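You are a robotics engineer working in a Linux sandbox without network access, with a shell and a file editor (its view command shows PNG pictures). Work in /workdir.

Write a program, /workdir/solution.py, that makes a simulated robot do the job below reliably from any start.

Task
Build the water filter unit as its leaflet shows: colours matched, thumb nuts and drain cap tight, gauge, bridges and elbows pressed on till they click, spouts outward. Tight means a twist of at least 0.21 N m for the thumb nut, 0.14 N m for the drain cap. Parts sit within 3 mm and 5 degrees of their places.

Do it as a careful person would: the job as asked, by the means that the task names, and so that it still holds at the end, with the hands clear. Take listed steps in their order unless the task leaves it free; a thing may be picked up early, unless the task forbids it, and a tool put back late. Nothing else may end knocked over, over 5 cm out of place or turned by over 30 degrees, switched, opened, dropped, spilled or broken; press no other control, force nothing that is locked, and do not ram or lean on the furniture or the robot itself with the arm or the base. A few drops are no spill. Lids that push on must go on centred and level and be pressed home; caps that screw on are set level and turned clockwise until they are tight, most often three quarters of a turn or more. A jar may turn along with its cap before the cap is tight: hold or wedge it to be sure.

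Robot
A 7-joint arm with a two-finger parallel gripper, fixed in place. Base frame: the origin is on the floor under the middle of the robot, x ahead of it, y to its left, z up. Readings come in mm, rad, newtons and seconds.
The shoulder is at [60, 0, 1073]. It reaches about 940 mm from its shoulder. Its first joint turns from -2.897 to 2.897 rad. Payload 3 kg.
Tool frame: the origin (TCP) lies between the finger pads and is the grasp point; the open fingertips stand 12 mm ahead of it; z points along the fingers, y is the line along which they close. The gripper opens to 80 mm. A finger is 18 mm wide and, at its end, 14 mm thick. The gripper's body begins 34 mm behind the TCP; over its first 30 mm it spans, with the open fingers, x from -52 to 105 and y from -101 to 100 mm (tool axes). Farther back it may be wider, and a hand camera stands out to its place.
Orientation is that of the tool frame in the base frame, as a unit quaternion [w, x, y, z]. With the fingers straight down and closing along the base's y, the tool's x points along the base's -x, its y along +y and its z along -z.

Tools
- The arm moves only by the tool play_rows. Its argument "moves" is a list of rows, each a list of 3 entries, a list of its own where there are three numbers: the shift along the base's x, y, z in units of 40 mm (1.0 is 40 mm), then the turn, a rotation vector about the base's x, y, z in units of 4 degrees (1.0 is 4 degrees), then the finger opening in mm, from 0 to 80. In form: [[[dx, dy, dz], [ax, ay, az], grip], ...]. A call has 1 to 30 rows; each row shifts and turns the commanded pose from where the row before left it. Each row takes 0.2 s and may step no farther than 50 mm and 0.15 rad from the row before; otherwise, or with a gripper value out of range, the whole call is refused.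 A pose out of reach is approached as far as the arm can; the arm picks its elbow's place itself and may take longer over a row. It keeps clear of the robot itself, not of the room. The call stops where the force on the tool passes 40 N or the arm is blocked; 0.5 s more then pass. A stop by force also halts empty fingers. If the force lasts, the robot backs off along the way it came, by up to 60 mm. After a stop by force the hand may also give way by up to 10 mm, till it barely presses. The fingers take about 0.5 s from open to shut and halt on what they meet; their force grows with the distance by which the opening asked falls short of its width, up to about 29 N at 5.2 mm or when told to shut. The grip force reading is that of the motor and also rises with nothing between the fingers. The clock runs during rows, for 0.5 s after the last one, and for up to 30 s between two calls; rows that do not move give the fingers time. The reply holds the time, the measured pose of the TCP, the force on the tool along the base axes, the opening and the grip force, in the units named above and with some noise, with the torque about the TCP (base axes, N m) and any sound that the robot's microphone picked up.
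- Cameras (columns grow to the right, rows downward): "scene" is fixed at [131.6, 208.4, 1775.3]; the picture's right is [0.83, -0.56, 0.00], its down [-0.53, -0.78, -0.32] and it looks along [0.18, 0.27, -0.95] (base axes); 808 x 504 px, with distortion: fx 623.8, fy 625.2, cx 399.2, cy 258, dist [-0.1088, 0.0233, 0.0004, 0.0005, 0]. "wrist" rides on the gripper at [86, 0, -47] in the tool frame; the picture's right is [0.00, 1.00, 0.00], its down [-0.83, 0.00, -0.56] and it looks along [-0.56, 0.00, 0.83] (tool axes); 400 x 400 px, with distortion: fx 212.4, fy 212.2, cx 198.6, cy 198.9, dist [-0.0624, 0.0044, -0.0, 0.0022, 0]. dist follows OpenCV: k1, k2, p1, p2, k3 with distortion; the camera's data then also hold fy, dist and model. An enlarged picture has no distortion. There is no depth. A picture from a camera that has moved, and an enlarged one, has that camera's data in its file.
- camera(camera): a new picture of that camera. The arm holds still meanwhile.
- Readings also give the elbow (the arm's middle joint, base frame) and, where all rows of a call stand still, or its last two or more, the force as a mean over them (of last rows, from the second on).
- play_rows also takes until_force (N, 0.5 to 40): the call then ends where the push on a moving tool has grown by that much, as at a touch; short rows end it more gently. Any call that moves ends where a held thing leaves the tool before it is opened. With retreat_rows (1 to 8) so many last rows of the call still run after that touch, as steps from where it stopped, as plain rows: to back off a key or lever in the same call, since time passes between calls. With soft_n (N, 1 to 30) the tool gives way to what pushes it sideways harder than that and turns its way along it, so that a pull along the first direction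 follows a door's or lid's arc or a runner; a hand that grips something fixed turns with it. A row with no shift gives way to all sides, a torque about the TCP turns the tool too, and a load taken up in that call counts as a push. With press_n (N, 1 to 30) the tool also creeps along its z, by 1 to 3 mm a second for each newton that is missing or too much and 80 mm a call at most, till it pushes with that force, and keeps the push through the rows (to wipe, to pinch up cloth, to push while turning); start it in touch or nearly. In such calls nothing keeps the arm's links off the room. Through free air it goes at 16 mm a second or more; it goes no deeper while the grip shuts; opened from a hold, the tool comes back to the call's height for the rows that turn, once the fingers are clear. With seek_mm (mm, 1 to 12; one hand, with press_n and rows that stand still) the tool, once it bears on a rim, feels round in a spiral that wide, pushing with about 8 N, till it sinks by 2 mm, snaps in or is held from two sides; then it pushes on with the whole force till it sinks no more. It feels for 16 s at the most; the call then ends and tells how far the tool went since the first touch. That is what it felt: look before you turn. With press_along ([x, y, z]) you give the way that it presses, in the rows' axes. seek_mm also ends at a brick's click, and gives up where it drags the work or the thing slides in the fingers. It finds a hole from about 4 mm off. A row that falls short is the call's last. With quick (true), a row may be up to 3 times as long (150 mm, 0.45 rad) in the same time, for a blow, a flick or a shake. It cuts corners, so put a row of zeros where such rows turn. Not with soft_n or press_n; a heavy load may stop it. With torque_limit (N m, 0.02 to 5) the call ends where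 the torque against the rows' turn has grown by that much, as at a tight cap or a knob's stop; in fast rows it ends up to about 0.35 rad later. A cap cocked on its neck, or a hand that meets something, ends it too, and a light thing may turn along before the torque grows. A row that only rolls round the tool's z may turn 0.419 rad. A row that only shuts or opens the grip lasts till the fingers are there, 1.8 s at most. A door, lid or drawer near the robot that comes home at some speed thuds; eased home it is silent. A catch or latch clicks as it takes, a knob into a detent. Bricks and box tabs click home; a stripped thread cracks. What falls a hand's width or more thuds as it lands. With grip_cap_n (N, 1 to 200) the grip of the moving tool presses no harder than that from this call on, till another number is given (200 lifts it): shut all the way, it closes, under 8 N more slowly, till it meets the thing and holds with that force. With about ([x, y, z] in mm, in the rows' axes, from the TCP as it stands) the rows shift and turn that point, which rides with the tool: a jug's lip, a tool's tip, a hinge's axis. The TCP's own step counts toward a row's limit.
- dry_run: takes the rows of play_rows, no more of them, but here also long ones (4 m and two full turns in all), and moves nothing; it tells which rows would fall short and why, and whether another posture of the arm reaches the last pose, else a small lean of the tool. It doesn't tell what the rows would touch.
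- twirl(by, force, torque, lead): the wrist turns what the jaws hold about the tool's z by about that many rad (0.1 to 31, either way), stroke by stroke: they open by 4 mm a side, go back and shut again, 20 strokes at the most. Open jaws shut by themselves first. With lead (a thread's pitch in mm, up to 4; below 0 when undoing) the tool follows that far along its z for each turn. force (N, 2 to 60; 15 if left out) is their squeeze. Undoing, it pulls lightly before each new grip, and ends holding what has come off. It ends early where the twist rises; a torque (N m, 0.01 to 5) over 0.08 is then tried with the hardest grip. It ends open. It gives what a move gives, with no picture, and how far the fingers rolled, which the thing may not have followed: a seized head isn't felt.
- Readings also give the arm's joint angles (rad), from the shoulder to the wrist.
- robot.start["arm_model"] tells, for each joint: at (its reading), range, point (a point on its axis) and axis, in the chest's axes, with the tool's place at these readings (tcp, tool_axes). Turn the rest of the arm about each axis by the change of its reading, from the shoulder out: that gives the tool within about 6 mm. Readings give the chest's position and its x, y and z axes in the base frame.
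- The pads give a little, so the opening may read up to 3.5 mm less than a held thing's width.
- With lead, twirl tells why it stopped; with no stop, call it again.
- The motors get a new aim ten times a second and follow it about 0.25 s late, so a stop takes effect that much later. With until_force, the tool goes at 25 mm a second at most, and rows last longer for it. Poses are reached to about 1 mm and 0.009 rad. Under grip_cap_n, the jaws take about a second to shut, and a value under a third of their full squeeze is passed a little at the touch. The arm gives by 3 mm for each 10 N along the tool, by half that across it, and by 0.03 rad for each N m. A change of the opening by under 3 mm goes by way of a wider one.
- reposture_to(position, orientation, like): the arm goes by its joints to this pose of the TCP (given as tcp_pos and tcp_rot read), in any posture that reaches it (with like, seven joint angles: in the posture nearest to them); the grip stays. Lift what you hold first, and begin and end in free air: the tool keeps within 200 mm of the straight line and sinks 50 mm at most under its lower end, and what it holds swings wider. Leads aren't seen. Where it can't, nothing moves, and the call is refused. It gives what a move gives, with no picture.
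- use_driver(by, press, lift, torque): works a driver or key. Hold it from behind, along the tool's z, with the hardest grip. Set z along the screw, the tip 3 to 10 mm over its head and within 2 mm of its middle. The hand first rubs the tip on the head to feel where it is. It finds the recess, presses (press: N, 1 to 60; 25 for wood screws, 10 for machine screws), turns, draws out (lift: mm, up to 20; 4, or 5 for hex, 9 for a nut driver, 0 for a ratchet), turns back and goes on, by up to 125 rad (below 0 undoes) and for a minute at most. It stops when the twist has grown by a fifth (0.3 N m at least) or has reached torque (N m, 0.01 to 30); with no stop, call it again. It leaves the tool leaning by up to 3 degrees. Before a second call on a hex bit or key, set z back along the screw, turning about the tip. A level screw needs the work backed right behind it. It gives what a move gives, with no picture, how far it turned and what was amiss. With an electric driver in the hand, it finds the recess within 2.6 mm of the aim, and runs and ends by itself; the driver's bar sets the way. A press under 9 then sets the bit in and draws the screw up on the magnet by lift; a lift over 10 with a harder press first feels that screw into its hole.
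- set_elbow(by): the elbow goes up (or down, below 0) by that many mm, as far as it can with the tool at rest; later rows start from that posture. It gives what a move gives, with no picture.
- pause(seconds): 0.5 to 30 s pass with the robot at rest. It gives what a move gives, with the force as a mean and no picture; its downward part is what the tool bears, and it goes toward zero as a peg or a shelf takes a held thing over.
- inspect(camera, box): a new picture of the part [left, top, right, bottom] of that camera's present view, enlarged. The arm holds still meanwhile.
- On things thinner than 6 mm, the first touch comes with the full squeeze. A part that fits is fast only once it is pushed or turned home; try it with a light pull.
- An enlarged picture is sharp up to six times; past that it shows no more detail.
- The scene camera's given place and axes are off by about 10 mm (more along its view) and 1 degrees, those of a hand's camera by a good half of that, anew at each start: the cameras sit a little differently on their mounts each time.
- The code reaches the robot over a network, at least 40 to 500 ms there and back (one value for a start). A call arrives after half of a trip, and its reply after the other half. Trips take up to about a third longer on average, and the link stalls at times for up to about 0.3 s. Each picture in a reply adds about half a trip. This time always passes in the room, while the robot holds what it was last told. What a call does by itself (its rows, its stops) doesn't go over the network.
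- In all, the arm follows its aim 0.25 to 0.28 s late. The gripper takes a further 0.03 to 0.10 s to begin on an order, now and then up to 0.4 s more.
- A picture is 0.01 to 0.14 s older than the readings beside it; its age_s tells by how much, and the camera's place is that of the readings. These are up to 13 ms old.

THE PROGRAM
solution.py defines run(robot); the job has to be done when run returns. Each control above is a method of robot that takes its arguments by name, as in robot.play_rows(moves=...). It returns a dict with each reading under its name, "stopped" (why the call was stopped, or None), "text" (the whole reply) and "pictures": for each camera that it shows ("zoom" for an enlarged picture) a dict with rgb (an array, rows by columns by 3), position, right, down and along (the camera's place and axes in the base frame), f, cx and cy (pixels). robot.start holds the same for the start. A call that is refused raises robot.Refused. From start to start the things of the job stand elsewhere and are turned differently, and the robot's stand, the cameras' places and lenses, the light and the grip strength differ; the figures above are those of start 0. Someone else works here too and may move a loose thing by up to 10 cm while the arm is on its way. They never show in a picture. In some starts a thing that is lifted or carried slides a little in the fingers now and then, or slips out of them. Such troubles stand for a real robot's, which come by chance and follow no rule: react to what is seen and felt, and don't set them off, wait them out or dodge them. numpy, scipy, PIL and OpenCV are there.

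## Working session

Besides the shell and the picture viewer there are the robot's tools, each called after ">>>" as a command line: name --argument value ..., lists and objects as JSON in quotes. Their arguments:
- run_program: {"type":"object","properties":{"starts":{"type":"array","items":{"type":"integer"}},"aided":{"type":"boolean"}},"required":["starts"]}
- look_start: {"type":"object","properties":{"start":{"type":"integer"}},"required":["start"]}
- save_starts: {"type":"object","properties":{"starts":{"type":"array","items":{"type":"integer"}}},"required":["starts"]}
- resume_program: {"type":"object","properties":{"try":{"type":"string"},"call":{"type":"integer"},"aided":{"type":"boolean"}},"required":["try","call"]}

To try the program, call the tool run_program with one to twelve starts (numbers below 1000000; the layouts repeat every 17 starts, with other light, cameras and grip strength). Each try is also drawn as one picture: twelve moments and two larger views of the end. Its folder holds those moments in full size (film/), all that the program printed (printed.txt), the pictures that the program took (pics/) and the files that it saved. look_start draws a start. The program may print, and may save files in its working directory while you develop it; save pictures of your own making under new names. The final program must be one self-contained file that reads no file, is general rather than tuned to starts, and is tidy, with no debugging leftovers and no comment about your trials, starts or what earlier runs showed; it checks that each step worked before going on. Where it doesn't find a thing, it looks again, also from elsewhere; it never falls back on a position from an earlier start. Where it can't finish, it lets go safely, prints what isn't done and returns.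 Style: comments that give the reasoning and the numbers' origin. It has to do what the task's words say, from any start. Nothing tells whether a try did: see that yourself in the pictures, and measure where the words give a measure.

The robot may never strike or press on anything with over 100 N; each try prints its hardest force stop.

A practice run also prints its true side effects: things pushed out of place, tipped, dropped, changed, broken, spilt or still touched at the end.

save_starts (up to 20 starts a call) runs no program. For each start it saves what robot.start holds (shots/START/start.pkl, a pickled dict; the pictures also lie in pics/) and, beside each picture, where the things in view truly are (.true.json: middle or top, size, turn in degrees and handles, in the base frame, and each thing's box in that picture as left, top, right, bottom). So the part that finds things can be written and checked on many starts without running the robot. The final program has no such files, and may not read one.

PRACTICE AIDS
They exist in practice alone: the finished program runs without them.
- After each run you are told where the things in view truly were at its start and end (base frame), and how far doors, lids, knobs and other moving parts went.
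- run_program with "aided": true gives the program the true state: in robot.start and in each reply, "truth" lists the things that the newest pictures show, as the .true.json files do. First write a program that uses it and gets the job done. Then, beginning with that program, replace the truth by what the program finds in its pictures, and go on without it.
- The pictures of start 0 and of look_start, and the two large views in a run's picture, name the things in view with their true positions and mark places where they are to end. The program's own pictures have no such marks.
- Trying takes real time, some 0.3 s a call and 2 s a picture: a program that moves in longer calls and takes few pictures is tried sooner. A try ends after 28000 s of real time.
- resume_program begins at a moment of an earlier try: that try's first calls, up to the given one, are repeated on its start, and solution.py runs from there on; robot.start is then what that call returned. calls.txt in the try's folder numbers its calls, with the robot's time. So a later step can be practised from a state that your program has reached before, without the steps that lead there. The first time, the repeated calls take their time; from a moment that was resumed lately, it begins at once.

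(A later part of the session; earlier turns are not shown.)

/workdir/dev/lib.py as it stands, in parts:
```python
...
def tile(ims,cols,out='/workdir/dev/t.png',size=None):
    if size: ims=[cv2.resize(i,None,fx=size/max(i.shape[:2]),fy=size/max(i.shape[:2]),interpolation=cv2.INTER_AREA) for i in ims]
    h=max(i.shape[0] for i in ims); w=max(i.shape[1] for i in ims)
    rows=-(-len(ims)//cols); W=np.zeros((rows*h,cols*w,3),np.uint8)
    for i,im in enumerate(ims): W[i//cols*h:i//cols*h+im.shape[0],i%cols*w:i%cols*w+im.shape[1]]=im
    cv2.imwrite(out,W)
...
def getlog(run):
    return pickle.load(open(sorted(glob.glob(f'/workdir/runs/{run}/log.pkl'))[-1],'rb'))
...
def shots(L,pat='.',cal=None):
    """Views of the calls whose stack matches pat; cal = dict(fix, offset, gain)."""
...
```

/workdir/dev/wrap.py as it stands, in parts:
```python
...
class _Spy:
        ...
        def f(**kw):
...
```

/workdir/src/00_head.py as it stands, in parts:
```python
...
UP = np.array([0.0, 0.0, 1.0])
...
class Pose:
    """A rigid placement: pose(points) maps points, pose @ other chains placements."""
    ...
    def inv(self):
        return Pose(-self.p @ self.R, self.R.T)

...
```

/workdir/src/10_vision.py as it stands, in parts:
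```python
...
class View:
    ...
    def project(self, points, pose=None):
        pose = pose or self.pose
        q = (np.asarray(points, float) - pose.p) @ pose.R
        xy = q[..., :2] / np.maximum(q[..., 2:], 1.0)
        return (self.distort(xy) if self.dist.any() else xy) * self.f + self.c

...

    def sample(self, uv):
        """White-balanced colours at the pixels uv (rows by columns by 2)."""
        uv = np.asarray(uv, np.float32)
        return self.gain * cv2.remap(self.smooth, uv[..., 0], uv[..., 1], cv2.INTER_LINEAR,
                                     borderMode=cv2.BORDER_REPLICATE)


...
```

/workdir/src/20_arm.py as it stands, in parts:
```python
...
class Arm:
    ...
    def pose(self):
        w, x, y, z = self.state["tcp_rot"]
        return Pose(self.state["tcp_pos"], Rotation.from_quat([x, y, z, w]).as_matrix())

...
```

```bash
cd /workdir && cat src/50_sight.py src/60_plan.py src/70_job.py dev/wrap.py dev/build.sh
```

```text
# ---------------------------------------------------------------- seeing

class Eyes:
    """Takes pictures and corrects what the robot says of the hand camera's place."""

    def __init__(self, robot, arm):
        self.robot, self.arm = robot, arm
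        self.lens = View(robot.start["pictures"]["wrist"])
        self.mount = arm.pose.inv() @ self.lens.given
        self.offset, self.fix = np.zeros(3), np.zeros(6)
        self.gain = np.ones(3, np.float32)

    def develop(self, picture):
        view = View({**picture, "position": picture["position"] - self.offset}, self.fix)
        view.tool = self.arm.pose
        view.hiders = placed(finger_solids(self.arm.width), view.tool, hide=True)
        view.balance(self.gain)
        return view

    def wide(self):
        self.arm.rest()
        return self.develop(self.robot.camera(camera="wrist")["pictures"]["wrist"])

    def zoom(self, points, margin):
        """An enlarged picture of these points and margin mm about them; 68 px is the sharpest."""
        self.arm.rest()
        camera = (self.arm.pose @ self.mount).nudged(self.fix)
        points = np.atleast_2d(points)
        uv = self.lens.project(points, camera)
        depth = max(((points - camera.p) @ camera.R[:, 2]).min(), 30)
        size = self.lens.size.min()
        half = np.clip(np.ptp(uv, axis=0).max() / 2 + margin * self.lens.f[0] / depth, 34, size / 2)
        middle = np.clip((uv.min(0) + uv.max(0)) / 2, half, size - half)
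        box = [int(a) for a in (*(middle - half), *(middle + half))]
        return self.develop(self.robot.inspect(camera="wrist", box=box)["pictures"]["zoom"])

    def scene(self):
        view = View(self.robot.camera(camera="scene")["pictures"]["scene"])
        view.balance()
        return view

    def pose_for(self, point, axes, z):
        """The tool's pose with these axes and at the level z whose camera looks straight at the point."""
        along = axes @ self.mount.R[:, 2]
        place = point - axes @ self.mount.p
        return Pose(place + along * (z - place[2]) / along[2], axes)

    def calibrate(self, views, base):
        """Fits the camera's mount and the base's pose to many views of the two labels."""
        # The camera's given place and the TCP's reading differ by a steady mm or so.
        slopes = np.vstack([np.hstack([v.tool.R, np.eye(3)]) for v in views] + [0.1 * np.eye(6)[3:]])
        apart = np.concatenate([v.given.p - v.tool.p for v in views] + [np.zeros(3)])
        self.mount.p, self.offset = np.split(np.linalg.lstsq(slopes, apart, rcond=None)[0], 2)
        seen = []
        for view in views:
            view.given = view.given.shifted(-self.offset)
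            for spot, label in zip(LABEL_SPOTS, LABELS):
                places, areas = blobs(view, label.colour, base(spot)[2])
                miss = np.linalg.norm(places - base(spot), axis=1) + 1e3 * (abs(areas - 520) > 200)
                if miss.min(initial=1e3) < 30:
                    seen.append((view, spot, view.project(places[miss.argmin()])))
        if len(seen) < 6:
            raise Setback("the base's labels were seen too seldom")

        def pose_of(x):
            return base.nudged([*x[:3], 0, 0, x[3]])

        def camera_of(view, x):
            return view.given.nudged(x[4:])

        def misses(x):
            return np.concatenate([x / prior] + [
                (view.project(pose_of(x)(spot), camera_of(view, x)) - uv) / view.px_per_mm(base(spot))
                for view, spot, uv in seen])

        prior = np.array([20, 20, 20, 0.1, 6, 6, 6, 0.012, 0.012, 0.012])
        x = least_squares(misses, np.zeros(10), x_scale=prior, loss="soft_l1").x
        x, share = fit(views, BASE.solids, BASE.paints, pose_of, x, prior, (3, 1.5, 1, 1),
                       camera_of=camera_of)
        if share < 0.5:
            raise Setback("the views of the base's labels disagree")
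        self.fix = x[4:]
        return pose_of(x)


def blobs(view, colour, z):
    """The middles and areas of this paint's patches, taken to lie at the level z."""
    _, _, stats, middles = cv2.connectedComponentsWithStats((view.paint(colour) > 0.5).astype(np.uint8))
    keep = stats[1:, cv2.CC_STAT_AREA] >= 4
    places = view.on_level(middles[1:][keep], z)
    scale = np.array([view.px_per_mm(p) for p in places])
    return places, stats[1:, cv2.CC_STAT_AREA][keep] / scale ** 2


def find_base(views, level):
    """A red and a blue label the right way apart on a dark plate; None if there is no such pair."""
    reds, blues = ([p for view in views for p, area in zip(*blobs(view, label.colour, level + PLATE_TOP))
                    if 120 < area < 900] for label in LABELS)
    plate = grid(np.linspace(-110, 110, 12), [-45, -30, -15, 0], PLATE_TOP)
    best, most = None, 0.45
    for red, blue in itertools.product(reds, blues):
        misfit = abs(np.linalg.norm(blue - red) / np.ptp(LABEL_SPOTS[:, 0]) - 1)
        if misfit > 0.08:
            continue
        pose = Pose.flat(*((red + blue) / 2), np.arctan2(*(blue - red)[1::-1]))
        pose = pose @ Pose(-LABEL_SPOTS.mean(0))
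        dark = np.zeros(len(plate), bool)
        for view in views:
            uv = view.project(pose(plate))
            rgb = view.sample(uv[None])[0]
            dark |= view.inside(uv) & (rgb.max(1) < 0.8 * view.grey) & (np.ptp(rgb, axis=1) < 0.3 * rgb.max(1))
        if dark.mean() - 3 * misfit > most:
            best, most = pose, dark.mean() - 3 * misfit
    return best
# ---------------------------------------------------------------- planning

class Bench:
    """What is known to stand where."""

    def __init__(self, shoulder):
        # A first guess at the bench's height; the views of the base's labels measure it.
        self.base = Thing(BASE, Pose((0, 0, 740.0)))
        self.loose, self.seats = [], []
        # Till the bench is surveyed, all of it counts as being as high as a standing leaflet.
        self.furniture = np.array([[0, 0, 0, 2000, 2000, 0, self.level + 270]])
        self.trunk = np.array([[*shoulder[:2], 0, 0, 0, 110, shoulder[2] + 60]])

    @property
    def level(self):
        return self.base.pose.p[2]

    @property
    def unit(self):
        """The base and the parts that have been fitted to it."""
        return [self.base] + [Thing(kind, self.base.pose @ seat) for kind, seat in self.seats]

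    def columns(self, without=(), extra=()):
        things = [t for t in self.unit + self.loose + list(extra) if t not in without]
        return np.vstack([self.furniture, self.trunk] + [columns_of(t.solids) for t in things])


class Pilot:
    """Chooses postures and paths that keep the robot clear of what is on the bench."""

    def __init__(self, arm, bench):
        self.arm, self.bench, self.chain = arm, bench, arm.chain

    def bearing(self, point):
        return np.arctan2(*(point - self.chain.shoulder)[1::-1])

    def room(self, q, opening, columns):
        """The gaps of fingers, hand and arm in each posture.

        What the fingertips stay above, such as the bench or a part's seat, doesn't cramp them.
        """
        fingers, hand, arm = self.chain.balls(q, opening)
        tips = (fingers[..., 2] - fingers[..., 3]).min()
        over = [(b[..., 2] - b[..., 3]).min(1) - self.bench.level for b in (hand, arm)]
        return np.column_stack([gaps(fingers, columns[columns[:, 6] > tips]),
                                np.minimum(gaps(hand, columns), over[0]),
                                np.minimum(gaps(arm, columns), over[1])])

    def rate(self, goals, opening, columns):
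        """The posture for each tool pose, and its strain."""
        q, reached = self.chain.solve(goals)
        cost = np.full(len(goals), np.inf)
        if reached.any():
            cost[reached] = strain(self.room(q[reached], opening, columns))
        return q, cost

    def route(self, goal, q, load):
        """The lowest way to the goal: straight up, across by the joints and straight down."""
        start, columns = self.arm.pose, self.bench.columns()
        for height in np.arange(max(start.p[2], goal.p[2]), self.bench.level + 520, 20):
            tops = [Pose((*pose.p[:2], height), pose.R) for pose in (start, goal)]
            ends, reached = self.chain.solve(tops, [self.arm.q, q])
            if not reached[1]:
                continue
            rows = int(max(np.abs(ends[1] - ends[0]) / [.05, .07, .1, .07, .1, .1, .12])) + 1
            path = np.linspace(*ends, 3 * rows + 1)
            *_, tcp, R = self.chain.forward(path)
            room = np.min([gaps(balls, columns) for balls in self.chain.balls(path, self.arm.grip)
                           + (() if load is None else (in_frames(load, tcp, R),))])
            if room > 18:
                return tops[0], [Pose(*p) for p in zip(tcp[3:-1:3], R[3:-1:3])] + tops[1:], ends[1]
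        raise Setback("no clear way there")

    def travel(self, goal, q, load=None):
        """Goes to the goal in the posture q; load holds balls for a thing in the hand."""
        top, across, posture = self.route(goal, q, load)
        if not (self.arm.follow([top] + across) and self.arm.settle(across[-1], posture, within=4)
                and (across[-1].p[2] < goal.p[2] + 1 or self.arm.follow([goal]))):
            raise Setback("stopped on the way")

    def visit(self, goals):
        """Goes to the first of these poses that has room; False if none has."""
        q, cost = self.rate(goals, self.arm.grip, self.bench.columns())
        for i in np.flatnonzero(cost < 0.5)[:1]:
            self.travel(goals[i], q[i])
            return True
        return False
# ---------------------------------------------------------------- getting to know the bench

class Scout:
    """Finds the base, the parts and whatever else is in the way."""

    def __init__(self, eyes, pilot):
        self.eyes, self.pilot, self.arm, self.bench = eyes, pilot, pilot.arm, pilot.bench

    def look_down_on(self, point, height, yaws=(0,), leans=(-15, -25, -5, 5)):
        """Brings the hand to that height over the bench, its camera looking at the point.

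        Yaws count in degrees from the arm's own direction; the first that can be reached is taken.
        """
        return self.pilot.visit([
            self.eyes.pose_for(point, hand_axes(self.pilot.bearing(point) + yaw * DEG, lean * DEG),
                               self.bench.level + height) for yaw, lean in itertools.product(yaws, leans)])

    def locate_base(self):
        """The scene camera shows roughly where the base is, unless the arm is in its way."""
        views = [View(picture) for picture in self.eyes.robot.start["pictures"].values()]
        for view in views:
            view.balance()
        self.arm.fingers(80)
        self.arm.rise(max(self.bench.level + 350 - self.arm.pose.p[2], 0))
        ahead = self.pilot.bearing(self.arm.pose.p)
        for swing in (0, -60, 60, -100, 100):
            if swing:
                yaw = ahead + swing * DEG
                spot = Pose.flat(*self.pilot.chain.shoulder[:2], self.bench.level + 400, yaw)([380, 0, 0])
                self.pilot.visit([Pose(spot, hand_axes(yaw))])
                views = [self.eyes.scene(), self.eyes.wide()]
            pose = find_base(views, self.bench.level)
            if pose and self.look_down_on(pose.p, 350):
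                view = self.eyes.wide()
                view.balance()
                self.eyes.gain = view.gain
                pose = find_base([view], self.bench.level)
                if pose:
                    self.bench.base.pose = pose
                    return
        raise Setback("the base was not found")

    def calibrate(self):
        """Views from all round, and steep and slanted ones, part the camera's errors from the base's."""
        base, views = self.bench.base.pose, []
        for yaws, leans, height in (((0,), (-34, -25, -15), 315), ((-75, -60), (-10, -20, -30), 315),
                                    ((0,), (10, 0), 315), ((50,), (-25, -15, -5), 420),
                                    ((100, 80), (0, -12, -25), 315), ((175, 160), (-20, -30, -40), 315)):
            if self.look_down_on(base(LABEL_SPOTS.mean(0)), height, yaws, leans):
                views += [self.eyes.zoom(base(spot), 45) for spot in LABEL_SPOTS]
        self.bench.base.pose = self.eyes.calibrate(views, base)

    def survey(self):
        groups = []
        for aim in ((-290, 130), (-300, -80), (0, -100), (0, 150), (230, 150), (230, -80)):
            if self.look_down_on(self.bench.base.pose([*aim, 0]), 370, leans=(-22, -15, -5, 5)):
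                first, group = self.arm.pose, [self.eyes.wide()]
                for side in (-1, 1):
                    shift = first.R @ [50, side * 35, 0] * [1, 1, 0]
                    self.arm.settle(first.shifted(shift), within=4)
                    group.append(self.eyes.wide())
                groups.append(group)
        return groups


def run(robot):
    arm = Arm(robot)
    scout = Scout(Eyes(robot, arm), Pilot(arm, Bench(arm.chain.shoulder)))
    scout.locate_base()
    print(scout.bench.base.pose.p, scout.bench.base.pose.yaw / DEG)
    scout.calibrate()
    print(scout.bench.base.pose.p, scout.bench.base.pose.yaw / DEG, scout.eyes.fix, scout.eyes.offset, scout.eyes.mount.p)
    groups = scout.survey()
    DEV['survey'] = dict(base=(scout.bench.base.pose.p, scout.bench.base.pose.R), fix=scout.eyes.fix, offset=scout.eyes.offset, gain=scout.eyes.gain, n=len(groups))


# ======== development wrapper (never part of the final file)
import pickle as _pickle, traceback as _tb, time as _time, sys as _sys
np.set_printoptions(precision=2, suppress=True, linewidth=170)
DEV = {'calls': []}
class _Spy:
    def __init__(s, robot):
        s._r = robot; s.start = robot.start; s.Refused = robot.Refused
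        s._log('start', {}, robot.start)
    def _log(s, name, kw, r):
        r = dict(r)
        if r.get('pictures'):
            r['pictures'] = {k: {**p, 'rgb': cv2.imencode('.png', np.ascontiguousarray(p['rgb']))[1]} for k, p in r['pictures'].items()}
        f = _sys._getframe(2); where = []
        while f and len(where) < 7:
            where.append(f.f_code.co_name); f = f.f_back
        DEV['calls'].append((name, kw, r, where))
    def __getattr__(s, name):
        def f(**kw):
            try: r = getattr(s._r, name)(**kw)
            except s.Refused as e:
                print('   REFUSED', name, str(e)[:200]); DEV['calls'].append((name, kw, {'refused': str(e)}, [])); raise
            s._log(name, kw, r)
            t = r['text']
            notes = [l for l in t.split('\n') if re.search('heard|leant|as far as|blocked|left the|slid', l) and 'as far along' not in l]
            if r.get('stopped') and not re.search('as much as was asked|amount asked', r['stopped']): notes.append(r['stopped'])
            if notes: print('   [%d %s]' % (len(DEV['calls']) - 1, name), *[n[:130] for n in notes])
            return r
        return f
_run = run
def run(robot):
    t0 = _time.process_time()
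    try: _run(_Spy(robot))
    except Exception: print(_tb.format_exc()[-1500:])
    finally:
        _pickle.dump(DEV, open('log.pkl', 'wb')); print('cpu %.0f s, calls %d, pictures %d' % (_time.process_time() - t0, len(DEV['calls']), sum(bool(c[2].get('pictures')) for c in DEV['calls'])))
#!/bin/bash
# build.sh [dev files...]: concatenates src/*.py (and the given dev files) into solution.py
cd /workdir; python3 - "$@" <<'PY'
import glob,sys
open('solution.py','w').write('\n\n\n'.join(open(f).read().strip('\n') for f in sorted(glob.glob('src/*.py'))+sys.argv[1:])+'\n')
PY
python3 -m py_compile solution.py && wc -l solution.py
```

```bash
cd /workdir && cat dev/lib.py; cat dev/c2.py
```

```text
import glob, pickle, re, json, sys
for f in sorted(glob.glob('/workdir/src/*.py')): exec(compile(open(f).read(),f,'exec'))
np.set_printoptions(precision=2,suppress=True,linewidth=170)
def draw(view,solids,paints=None,k=1,tag=''):
    im=cv2.resize(view.rgb[...,::-1],None,fx=k,fy=k,interpolation=cv2.INTER_CUBIC)
    paints=paints or list({s.colour for s in solids if s.colour})
    try:
        P,N,C=outline(view,solids,paints)
        for u in view.project(P): cv2.circle(im,tuple(int(round(((a+.5)*k-.5)*16)) for a in u),14,(255,0,255),-1,cv2.LINE_AA,4)
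    except ValueError: pass
    cv2.putText(im,tag,(3,12),0,.45,(0,255,255),1)
    return im
def tile(ims,cols,out='/workdir/dev/t.png',size=None):
    if size: ims=[cv2.resize(i,None,fx=size/max(i.shape[:2]),fy=size/max(i.shape[:2]),interpolation=cv2.INTER_AREA) for i in ims]
    h=max(i.shape[0] for i in ims); w=max(i.shape[1] for i in ims)
    rows=-(-len(ims)//cols); W=np.zeros((rows*h,cols*w,3),np.uint8)
    for i,im in enumerate(ims): W[i//cols*h:i//cols*h+im.shape[0],i%cols*w:i%cols*w+im.shape[1]]=im
    cv2.imwrite(out,W)
def load(run,pat,fix=None):
    out=[]
    for e in pickle.load(open(glob.glob(f'/workdir/runs/{run}*/log.pkl')[0],'rb')):
        if re.search(pat,e['tag']):
            v=View(e['pic'],fix); v.tag=e['tag']; v.state=e.get('state'); out.append(v)
    return out
def shape_fit(views,make,x0,reaches=(2,1.2,.8,.5),paints=None,prior=3.0,label=''):
    """make(x)->placed solids; gradient edges where the paint isn't a known one."""
    x0=np.array(x0,float); x=x0.copy()
    for reach in reaches:
        S=make(x); M=[]
        for v in views:
            try: P,N,C=outline(v,S,paints or list({s.colour for s in S if s.colour}))
            except ValueError: continue
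            if len(P)<5: continue
            uv=v.project(P); sc=v.px_per_mm(P.mean(0)); R=int(max(2,reach*sc))
            own=np.argmin([np.abs((P@s.faces[:,:3].T+s.faces[:,3]).max(1))+np.array([abs(cv2.pointPolygonTest(h,tuple(map(float,u)),True)) for u in uv]) for s in S for h in [cv2.convexHull(v.project(s.points).astype(np.float32))]],axis=0)
            st=np.arange(-R-3,R+4); rgb=v.sample(uv[:,None]+N[:,None]*st[:,None])
            g=np.linalg.norm(gaussian_filter1d(rgb,.8,axis=1,order=1),axis=2)
            k=np.argmax(g[:,3:-3]*(1-.4*abs(st[3:-3])/R),1)+3; r=np.arange(len(k))
            a,b,c=g[r,k-1],g[r,k],g[r,k+1]; o=st[k]+np.clip(.5*(c-a)/np.maximum(2*b-a-c,1e-6),-.7,.7); f=b>2.5
            kn=np.isin(C,list(HUES))
            if kn.any(): o[kn],f[kn]=find_edges(v,uv[kn],N[kn],C[kn],R)
            M.append((v,own[f],(uv+N*o[:,None])[f],sc))
        def res(x):
            S=make(x); out=[]
            for v,own,E,sc in M:
                H=[cv2.convexHull(v.project(s.points).astype(np.float32)) for s in S]
                out+=[cv2.pointPolygonTest(H[i],(float(e[0]),float(e[1])),True)/sc for i,e in zip(own,E)]
            return np.array(out)
        for it in range(3):
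            r=res(x); J=np.column_stack([(res(x+d)-r)/.05 for d in np.eye(len(x))*.05])
            w=1/(1+(r/(reach*.4))**2)**2/.15**2*.2
            H=J.T*w@J+np.eye(len(x))/prior**2
            x=x-np.linalg.solve(H,J.T@(w*r)+(x-x0)/prior**2)
    print(label,x,'\n     sd',np.sqrt(np.diag(np.linalg.inv(H))),'med',np.median(abs(r)).round(3),len(r))
    return x
def start(s):
    d=pickle.load(open(f'/workdir/shots/{s}/start.pkl','rb'))
    T=json.load(open(f'/workdir/shots/{s}/pics/000_scene.true.json'))['things']
    b=[t for t in T if t['name']=='filter base'][0]
    return d,T,Pose.flat(b['centre'][0],b['centre'][1],740,b['yaw']*DEG)
def scene_fix(v,T):
    P=np.array([t['centre'] for t in T if t['size'][2]<31 and 'box' in t]); U=np.array([[(t['box'][0]+t['box'][2])/2-.5,(t['box'][1]+t['box'][3])/2-.5] for t in T if t['size'][2]<31 and 'box' in t])
    r=least_squares(lambda x:np.append((v.project(P,v.given.nudged(x))-U).ravel(),x/[10,10,15,.02,.02,.02]*.5),np.zeros(6),loss='soft_l1')
    return r.x
def tp(st):
    w,x,y,z=st['tcp_rot']; return Pose(st['tcp_pos'],Rotation.from_quat([x,y,z,w]).as_matrix())
def getlog(run):
    return pickle.load(open(sorted(glob.glob(f'/workdir/runs/{run}/log.pkl'))[-1],'rb'))
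def unpack(p): return {**p,'rgb':cv2.imdecode(p['rgb'],1)}
def shots(L,pat='.',cal=None):
    """Views of the calls whose stack matches pat; cal = dict(fix, offset, gain)."""
    out=[]; st=None
    for i,(name,kw,r,where) in enumerate(L['calls']):
        if 'tcp_pos' in r: st=r
        if r.get('pictures') and re.search(pat,' '.join(where)):
            for cam,p in r['pictures'].items():
                p=unpack(p); hand=kw.get('camera',cam)=='wrist'
                if cal and hand: p['position']=p['position']-cal['offset']
                v=View(p,cal['fix'] if cal and hand else None); v.tool=tp(st); v.state=st; v.i=i; v.tag='%d %s'%(i,' '.join(where[1:3])); v.age=p.get('age_s'); v.truth=r.get('truth')
                if hand: v.hiders=placed(finger_solids(st['width']),v.tool,hide=True)
                v.balance(cal['gain'] if cal and hand else None); out.append(v)
    return out
exec(open('/workdir/dev/lib.py').read())
L=getlog(sys.argv[1]); cal=L['survey']; B=Pose(*cal['base'])
ims=[]
for v in shots(L,'calibrate',cal):
    S=placed(BASE.solids,B); 
    try:
        P,N,C=outline(v,S+v.hiders,['red','blue']); uv=v.project(P); o,f=find_edges(v,uv,N,C,5)
        d=np.linalg.lstsq(np.column_stack([N[f],np.ones(f.sum())]),o[f]/v.px_per_mm(P.mean(0)),rcond=None)[0]
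    except Exception as e: d=None
    print(v.tag,v.age,B.inv()(v.tool.p),np.degrees(v.tool.inv().tilt).round(),(v.tool.inv()@v.given).p,d)
    ims.append(draw(v,S+v.hiders,['red','blue'],tag=v.tag))
tile(ims,6,size=260)
```

```bash
cd /workdir && ls runs runs/017_start0 && cat > dev/sv.py <<'EOF'
exec(open('/workdir/dev/lib.py').read())
L=getlog(sys.argv[1]); cal=L['survey']; B=Pose(*cal['base'])
V=shots(L,'survey',cal)
tile([v.rgb[...,::-1] for v in V],6,size=300)
print(L['calls'][0][2].keys())
print(json.dumps(L['calls'][0][2]['truth'],indent=0)[:1500])
EOF
python3 dev/sv.py 017_start0
```

```text
runs:
002_start0
003_start0
004_start0
005_start0
006_start0
007_start0
008_start0
009_start0
010_start0
011_start0
012_start0
013_start0
014_start0
015_start0
016_start2
016_start8
017_start0
017_start1
017_start2
017_start3
017_start4
017_start5

runs/017_start0:
calls.txt
film
film.png
log.pkl
pics
printed.txt
solution.py
dict_keys(['stopped', 'text', 'time_s', 'tcp_pos', 'tcp_rot', 'force', 'torque', 'width', 'grasp_force', 'joint angles', 'elbow', 'chest position', 'chest axes', 'truth', 'pictures', 'arm_model'])
[
{
"name": "filter base",
"centre": [
412.0,
435.0,
841.0
],
"size": [
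320.0,
120.0,
203.0
],
"yaw": -48.0,
"tilt": 0,
"foot_top_z": [
740.0,
943.0
]
},
{
"name": "sediment cartridge",
"centre": [
754.0,
416.0,
814.0
],
"size": [
44.0,
44.0,
149.0
],
"yaw": 11.0,
"tilt": 0,
"foot_top_z": [
740.0,
889.0
]
},
{
"name": "carbon cartridge",
"centre": [
222.0,
319.0,
814.0
],
"size": [
44.0,
44.0,
149.0
],
"yaw": 159.0,
"tilt": 0,
"foot_top_z": [
740.0,
889.0
]
},
{
"name": "membrane cartridge",
"centre": [
605.0,
299.0,
814.0
],
"size": [
44.0,
44.0,
149.0
],
"yaw": -23.0,
"tilt": 0,
"foot_top_z": [
740.0,
889.0
]
},
{
"name": "mineral cartridge",
"centre": [
146.0,
598.0,
814.0
],
"size": [
44.0,
44.0,
149.0
],
"yaw": 109.0,
"tilt": 0,
"foot_top_z": [
740.0,
889.0
]
},
{
"name": "seal ring",
"centre": [
351.0,
679.0,
744.0
],
"size": [
27.0,
27.0,
8.0
],
"yaw": -45.0,
"tilt": 0,
"foot_top_z": [
740.0,
748.0
]
},
{
"name": "seal ring",
"centre": [
272.0,
599.0,
744.0
],
"size": [
27.0,
27.0,
8.0
],
"yaw": 171.0,
"tilt": 0,
"foot_top_z": [
740.0,
748.0
]
},
{
"name": "seal ring",
"centre": [
392.0,
654.0,
744.0
],
"size": [
27.0,
27.0,
8.0
],
"yaw": 47.0,
"tilt": 0,
"foot_top_z": [
740.0,
748.0
]
},
{
"name": "seal ring",
"centre": [
54.0,
622.0,
744.0
],
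"size": [
27.0,
27.0,
8.0
],
"yaw": -137.0,
"tilt": 0,
"foot_top_z": [
740.0,
748.0
]
},
{
"name": "filter head",
"centre": [
302.0,
382.0,
757.0
],
"size": [
312.0,
42.0,
34.0
],
"yaw": -46.0,
"tilt": 0,
"foot_top_z": [
740.0,
```

View /workdir/dev/t.png

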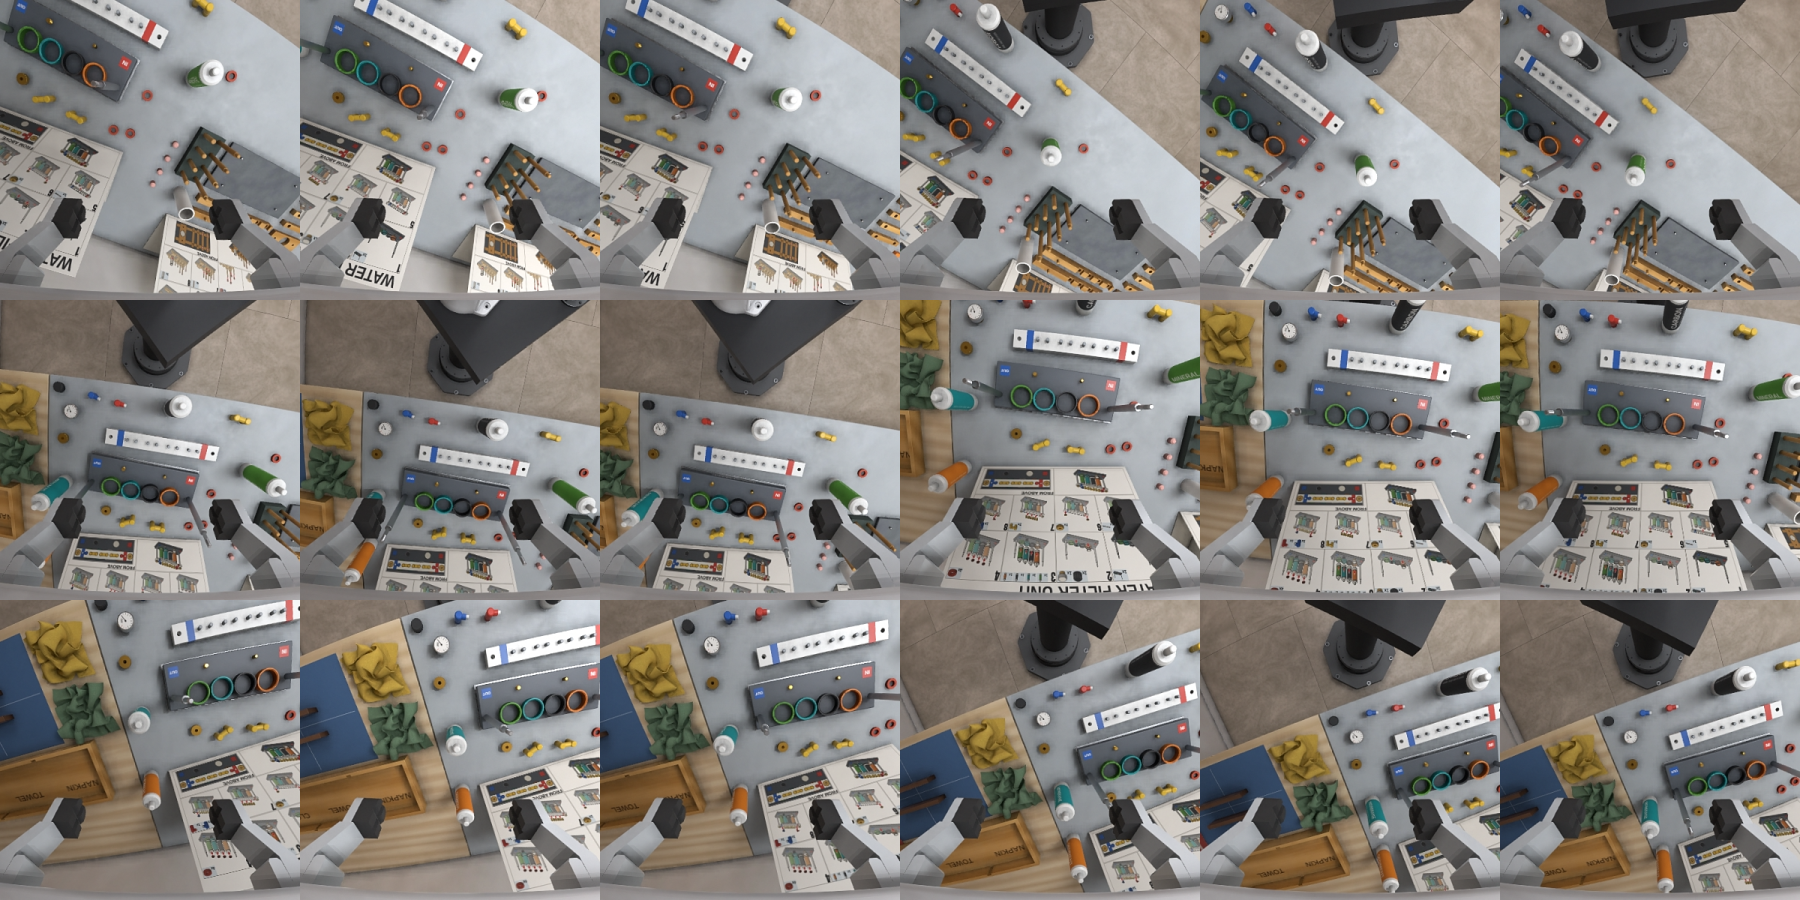

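View /workdir/dev/lay.png

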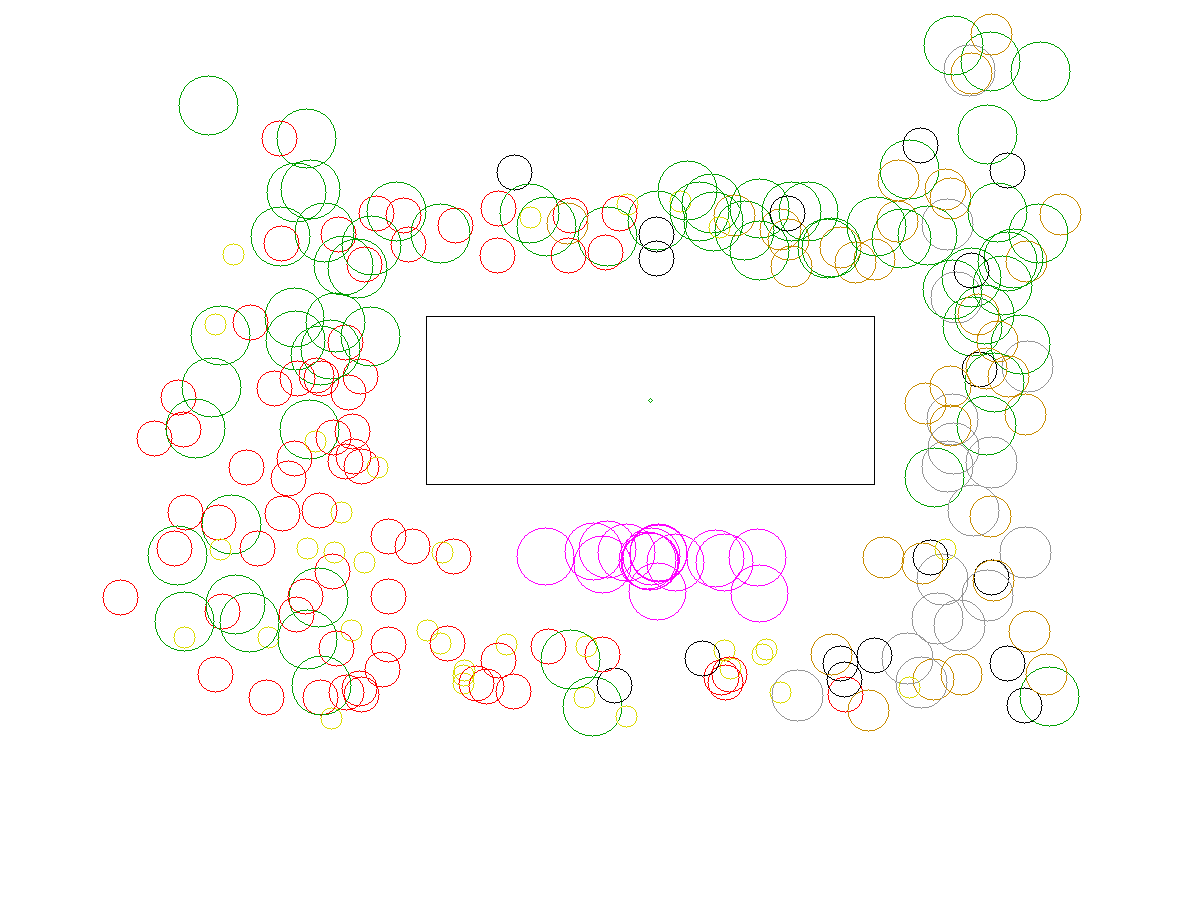

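View /workdir/start0/pics/000_scene.png

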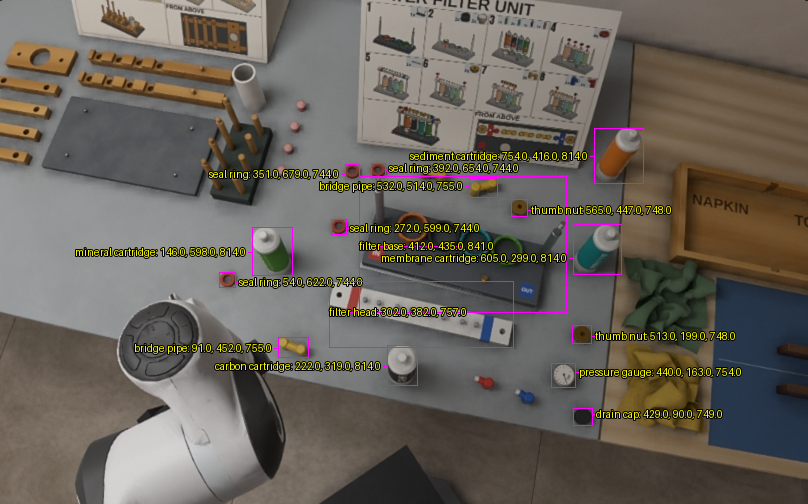

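```bash
cd /workdir && cat > src/52_relief.py <<'EOF'
# ---------------------------------------------------------------- the furniture's shape

def straightened(view):
    """The picture's fine detail without distortion, where it is valid, and its camera matrix."""
    K = np.array([[view.f[0], 0, view.c[0]], [0, view.f[1], view.c[1]], [0, 0, 1]])
    # Ratios to the neighbourhood don't depend on the exposure.
    detail = np.log(cv2.GaussianBlur(view.rgb.astype(np.float32), (0, 0), 0.6) + 20)
    detail -= cv2.GaussianBlur(detail, (0, 0), 3)
    valid = 1 - cv2.dilate(view.cover(view.hiders), np.ones((9, 9)))
    return cv2.undistort(np.dstack([detail, valid.astype(np.float32)]), K, view.dist), K


def stereo_points(views, level):
    """Points on textured surfaces, from pictures taken some cm apart.

    Each height is tried in turn: at the right one, all pictures agree around a pixel.
    """
    pictures = [straightened(view) for view in views]
    (first, K), eye = pictures[0], views[0].pose
    to_rays = eye.R @ np.linalg.inv(K)
    # Even steps in parallax, of about half a pixel, from below the bench to near the camera.
    drops = 1 / np.linspace(1 / (eye.p[2] - level + 60), 1 / 130, 130)
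    costs = np.zeros((len(views) - 1, len(drops), *first.shape[:2]), np.float32)
    for n, (view, (other, K)) in enumerate(zip(views[1:], pictures[1:])):
        for i, drop in enumerate(drops):
            plane = np.eye(3) - np.outer(eye.p - view.pose.p, UP) / drop
            moved = cv2.warpPerspective(other, K @ view.pose.R.T @ plane @ to_rays, first.shape[1::-1],
                                        flags=cv2.INTER_LINEAR | cv2.WARP_INVERSE_MAP)
            apart, power = (cv2.blur(np.square(a[..., :3]) @ np.ones(3, np.float32), (7, 7))
                            for a in (first - moved, first))
            costs[n, i] = np.where(cv2.blur(first[..., 3] * moved[..., 3], (7, 7)) > 0.99,
                                   apart / (power + 1e-4), 1)
    cost = costs.mean(0)
    best = cost.argmin(0)
    rival = np.where(np.abs(np.arange(len(drops))[:, None, None] - best) > 5, cost, 9).min(0)
    least = np.take_along_axis(costs, best[None, None], 1)[:, 0]
    # Only edges themselves count, as the window smears them over their surroundings.
    sure = ((least.max(0) < 0.35) & (least.mean(0) < 0.5 * rival) & (best > 0)
            & (np.linalg.norm(first[..., :3], axis=2) > 0.08))
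    rows, columns = np.nonzero(sure)
    rays = np.column_stack([columns, rows, np.ones(len(rows))]) @ to_rays.T
    return eye.p - rays * (drops[best[sure]] / rays[:, 2])[:, None]
EOF
python3 - <<'EOF'
import re
p='/workdir/src/10_vision.py'; s=open(p).read()
s=s.replace('''    def sample(self, uv):''','''    def cover(self, solids):
        """The mask of the pixels that these solids fill."""
        mask = np.zeros(self.rgb.shape[:2], np.uint8)
        for solid in solids:
            corners = cv2.convexHull(self.project(solid.points).clip(-3e3, 3e3).astype(np.float32))
            cv2.fillConvexPoly(mask, np.round(corners * 16).astype(np.int32), 1, shift=4)
        return mask

    def sample(self, uv):''')
open(p,'w').write(s)
EOF
cat > dev/st.py <<'EOF'
exec(open('/workdir/dev/lib.py').read())
import time
ims=[]
for run in sys.argv[1:]:
    L=getlog(run); cal=L['survey']; B=Pose(*cal['base'])
    V=shots(L,'survey',cal); t=time.time()
    P=np.vstack([stereo_points(V[i:i+3],B.p[2]) for i in range(0,len(V),3)])
    print(len(P),time.time()-t)
    Q=B.inv()(P); Q=Q[np.argsort(Q[:,2])]
    im=np.zeros((800,1200,3),np.uint8)
    col=cv2.applyColorMap(np.clip(Q[:,2]/300*255,0,255).astype(np.uint8)[:,None],cv2.COLORMAP_JET)[:,0]
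    for q,c in zip(Q,col):
        cv2.circle(im,(int(q[0]+680),int(500-q[1])),1,c.tolist() if q[2]>10 else (70,70,70),-1)
    ims.append(im)
tile(ims,2,size=900 if len(ims)>1 else None)
EOF
python3 dev/st.py 017_start0
```

```text
164215 34.913320541381836
```

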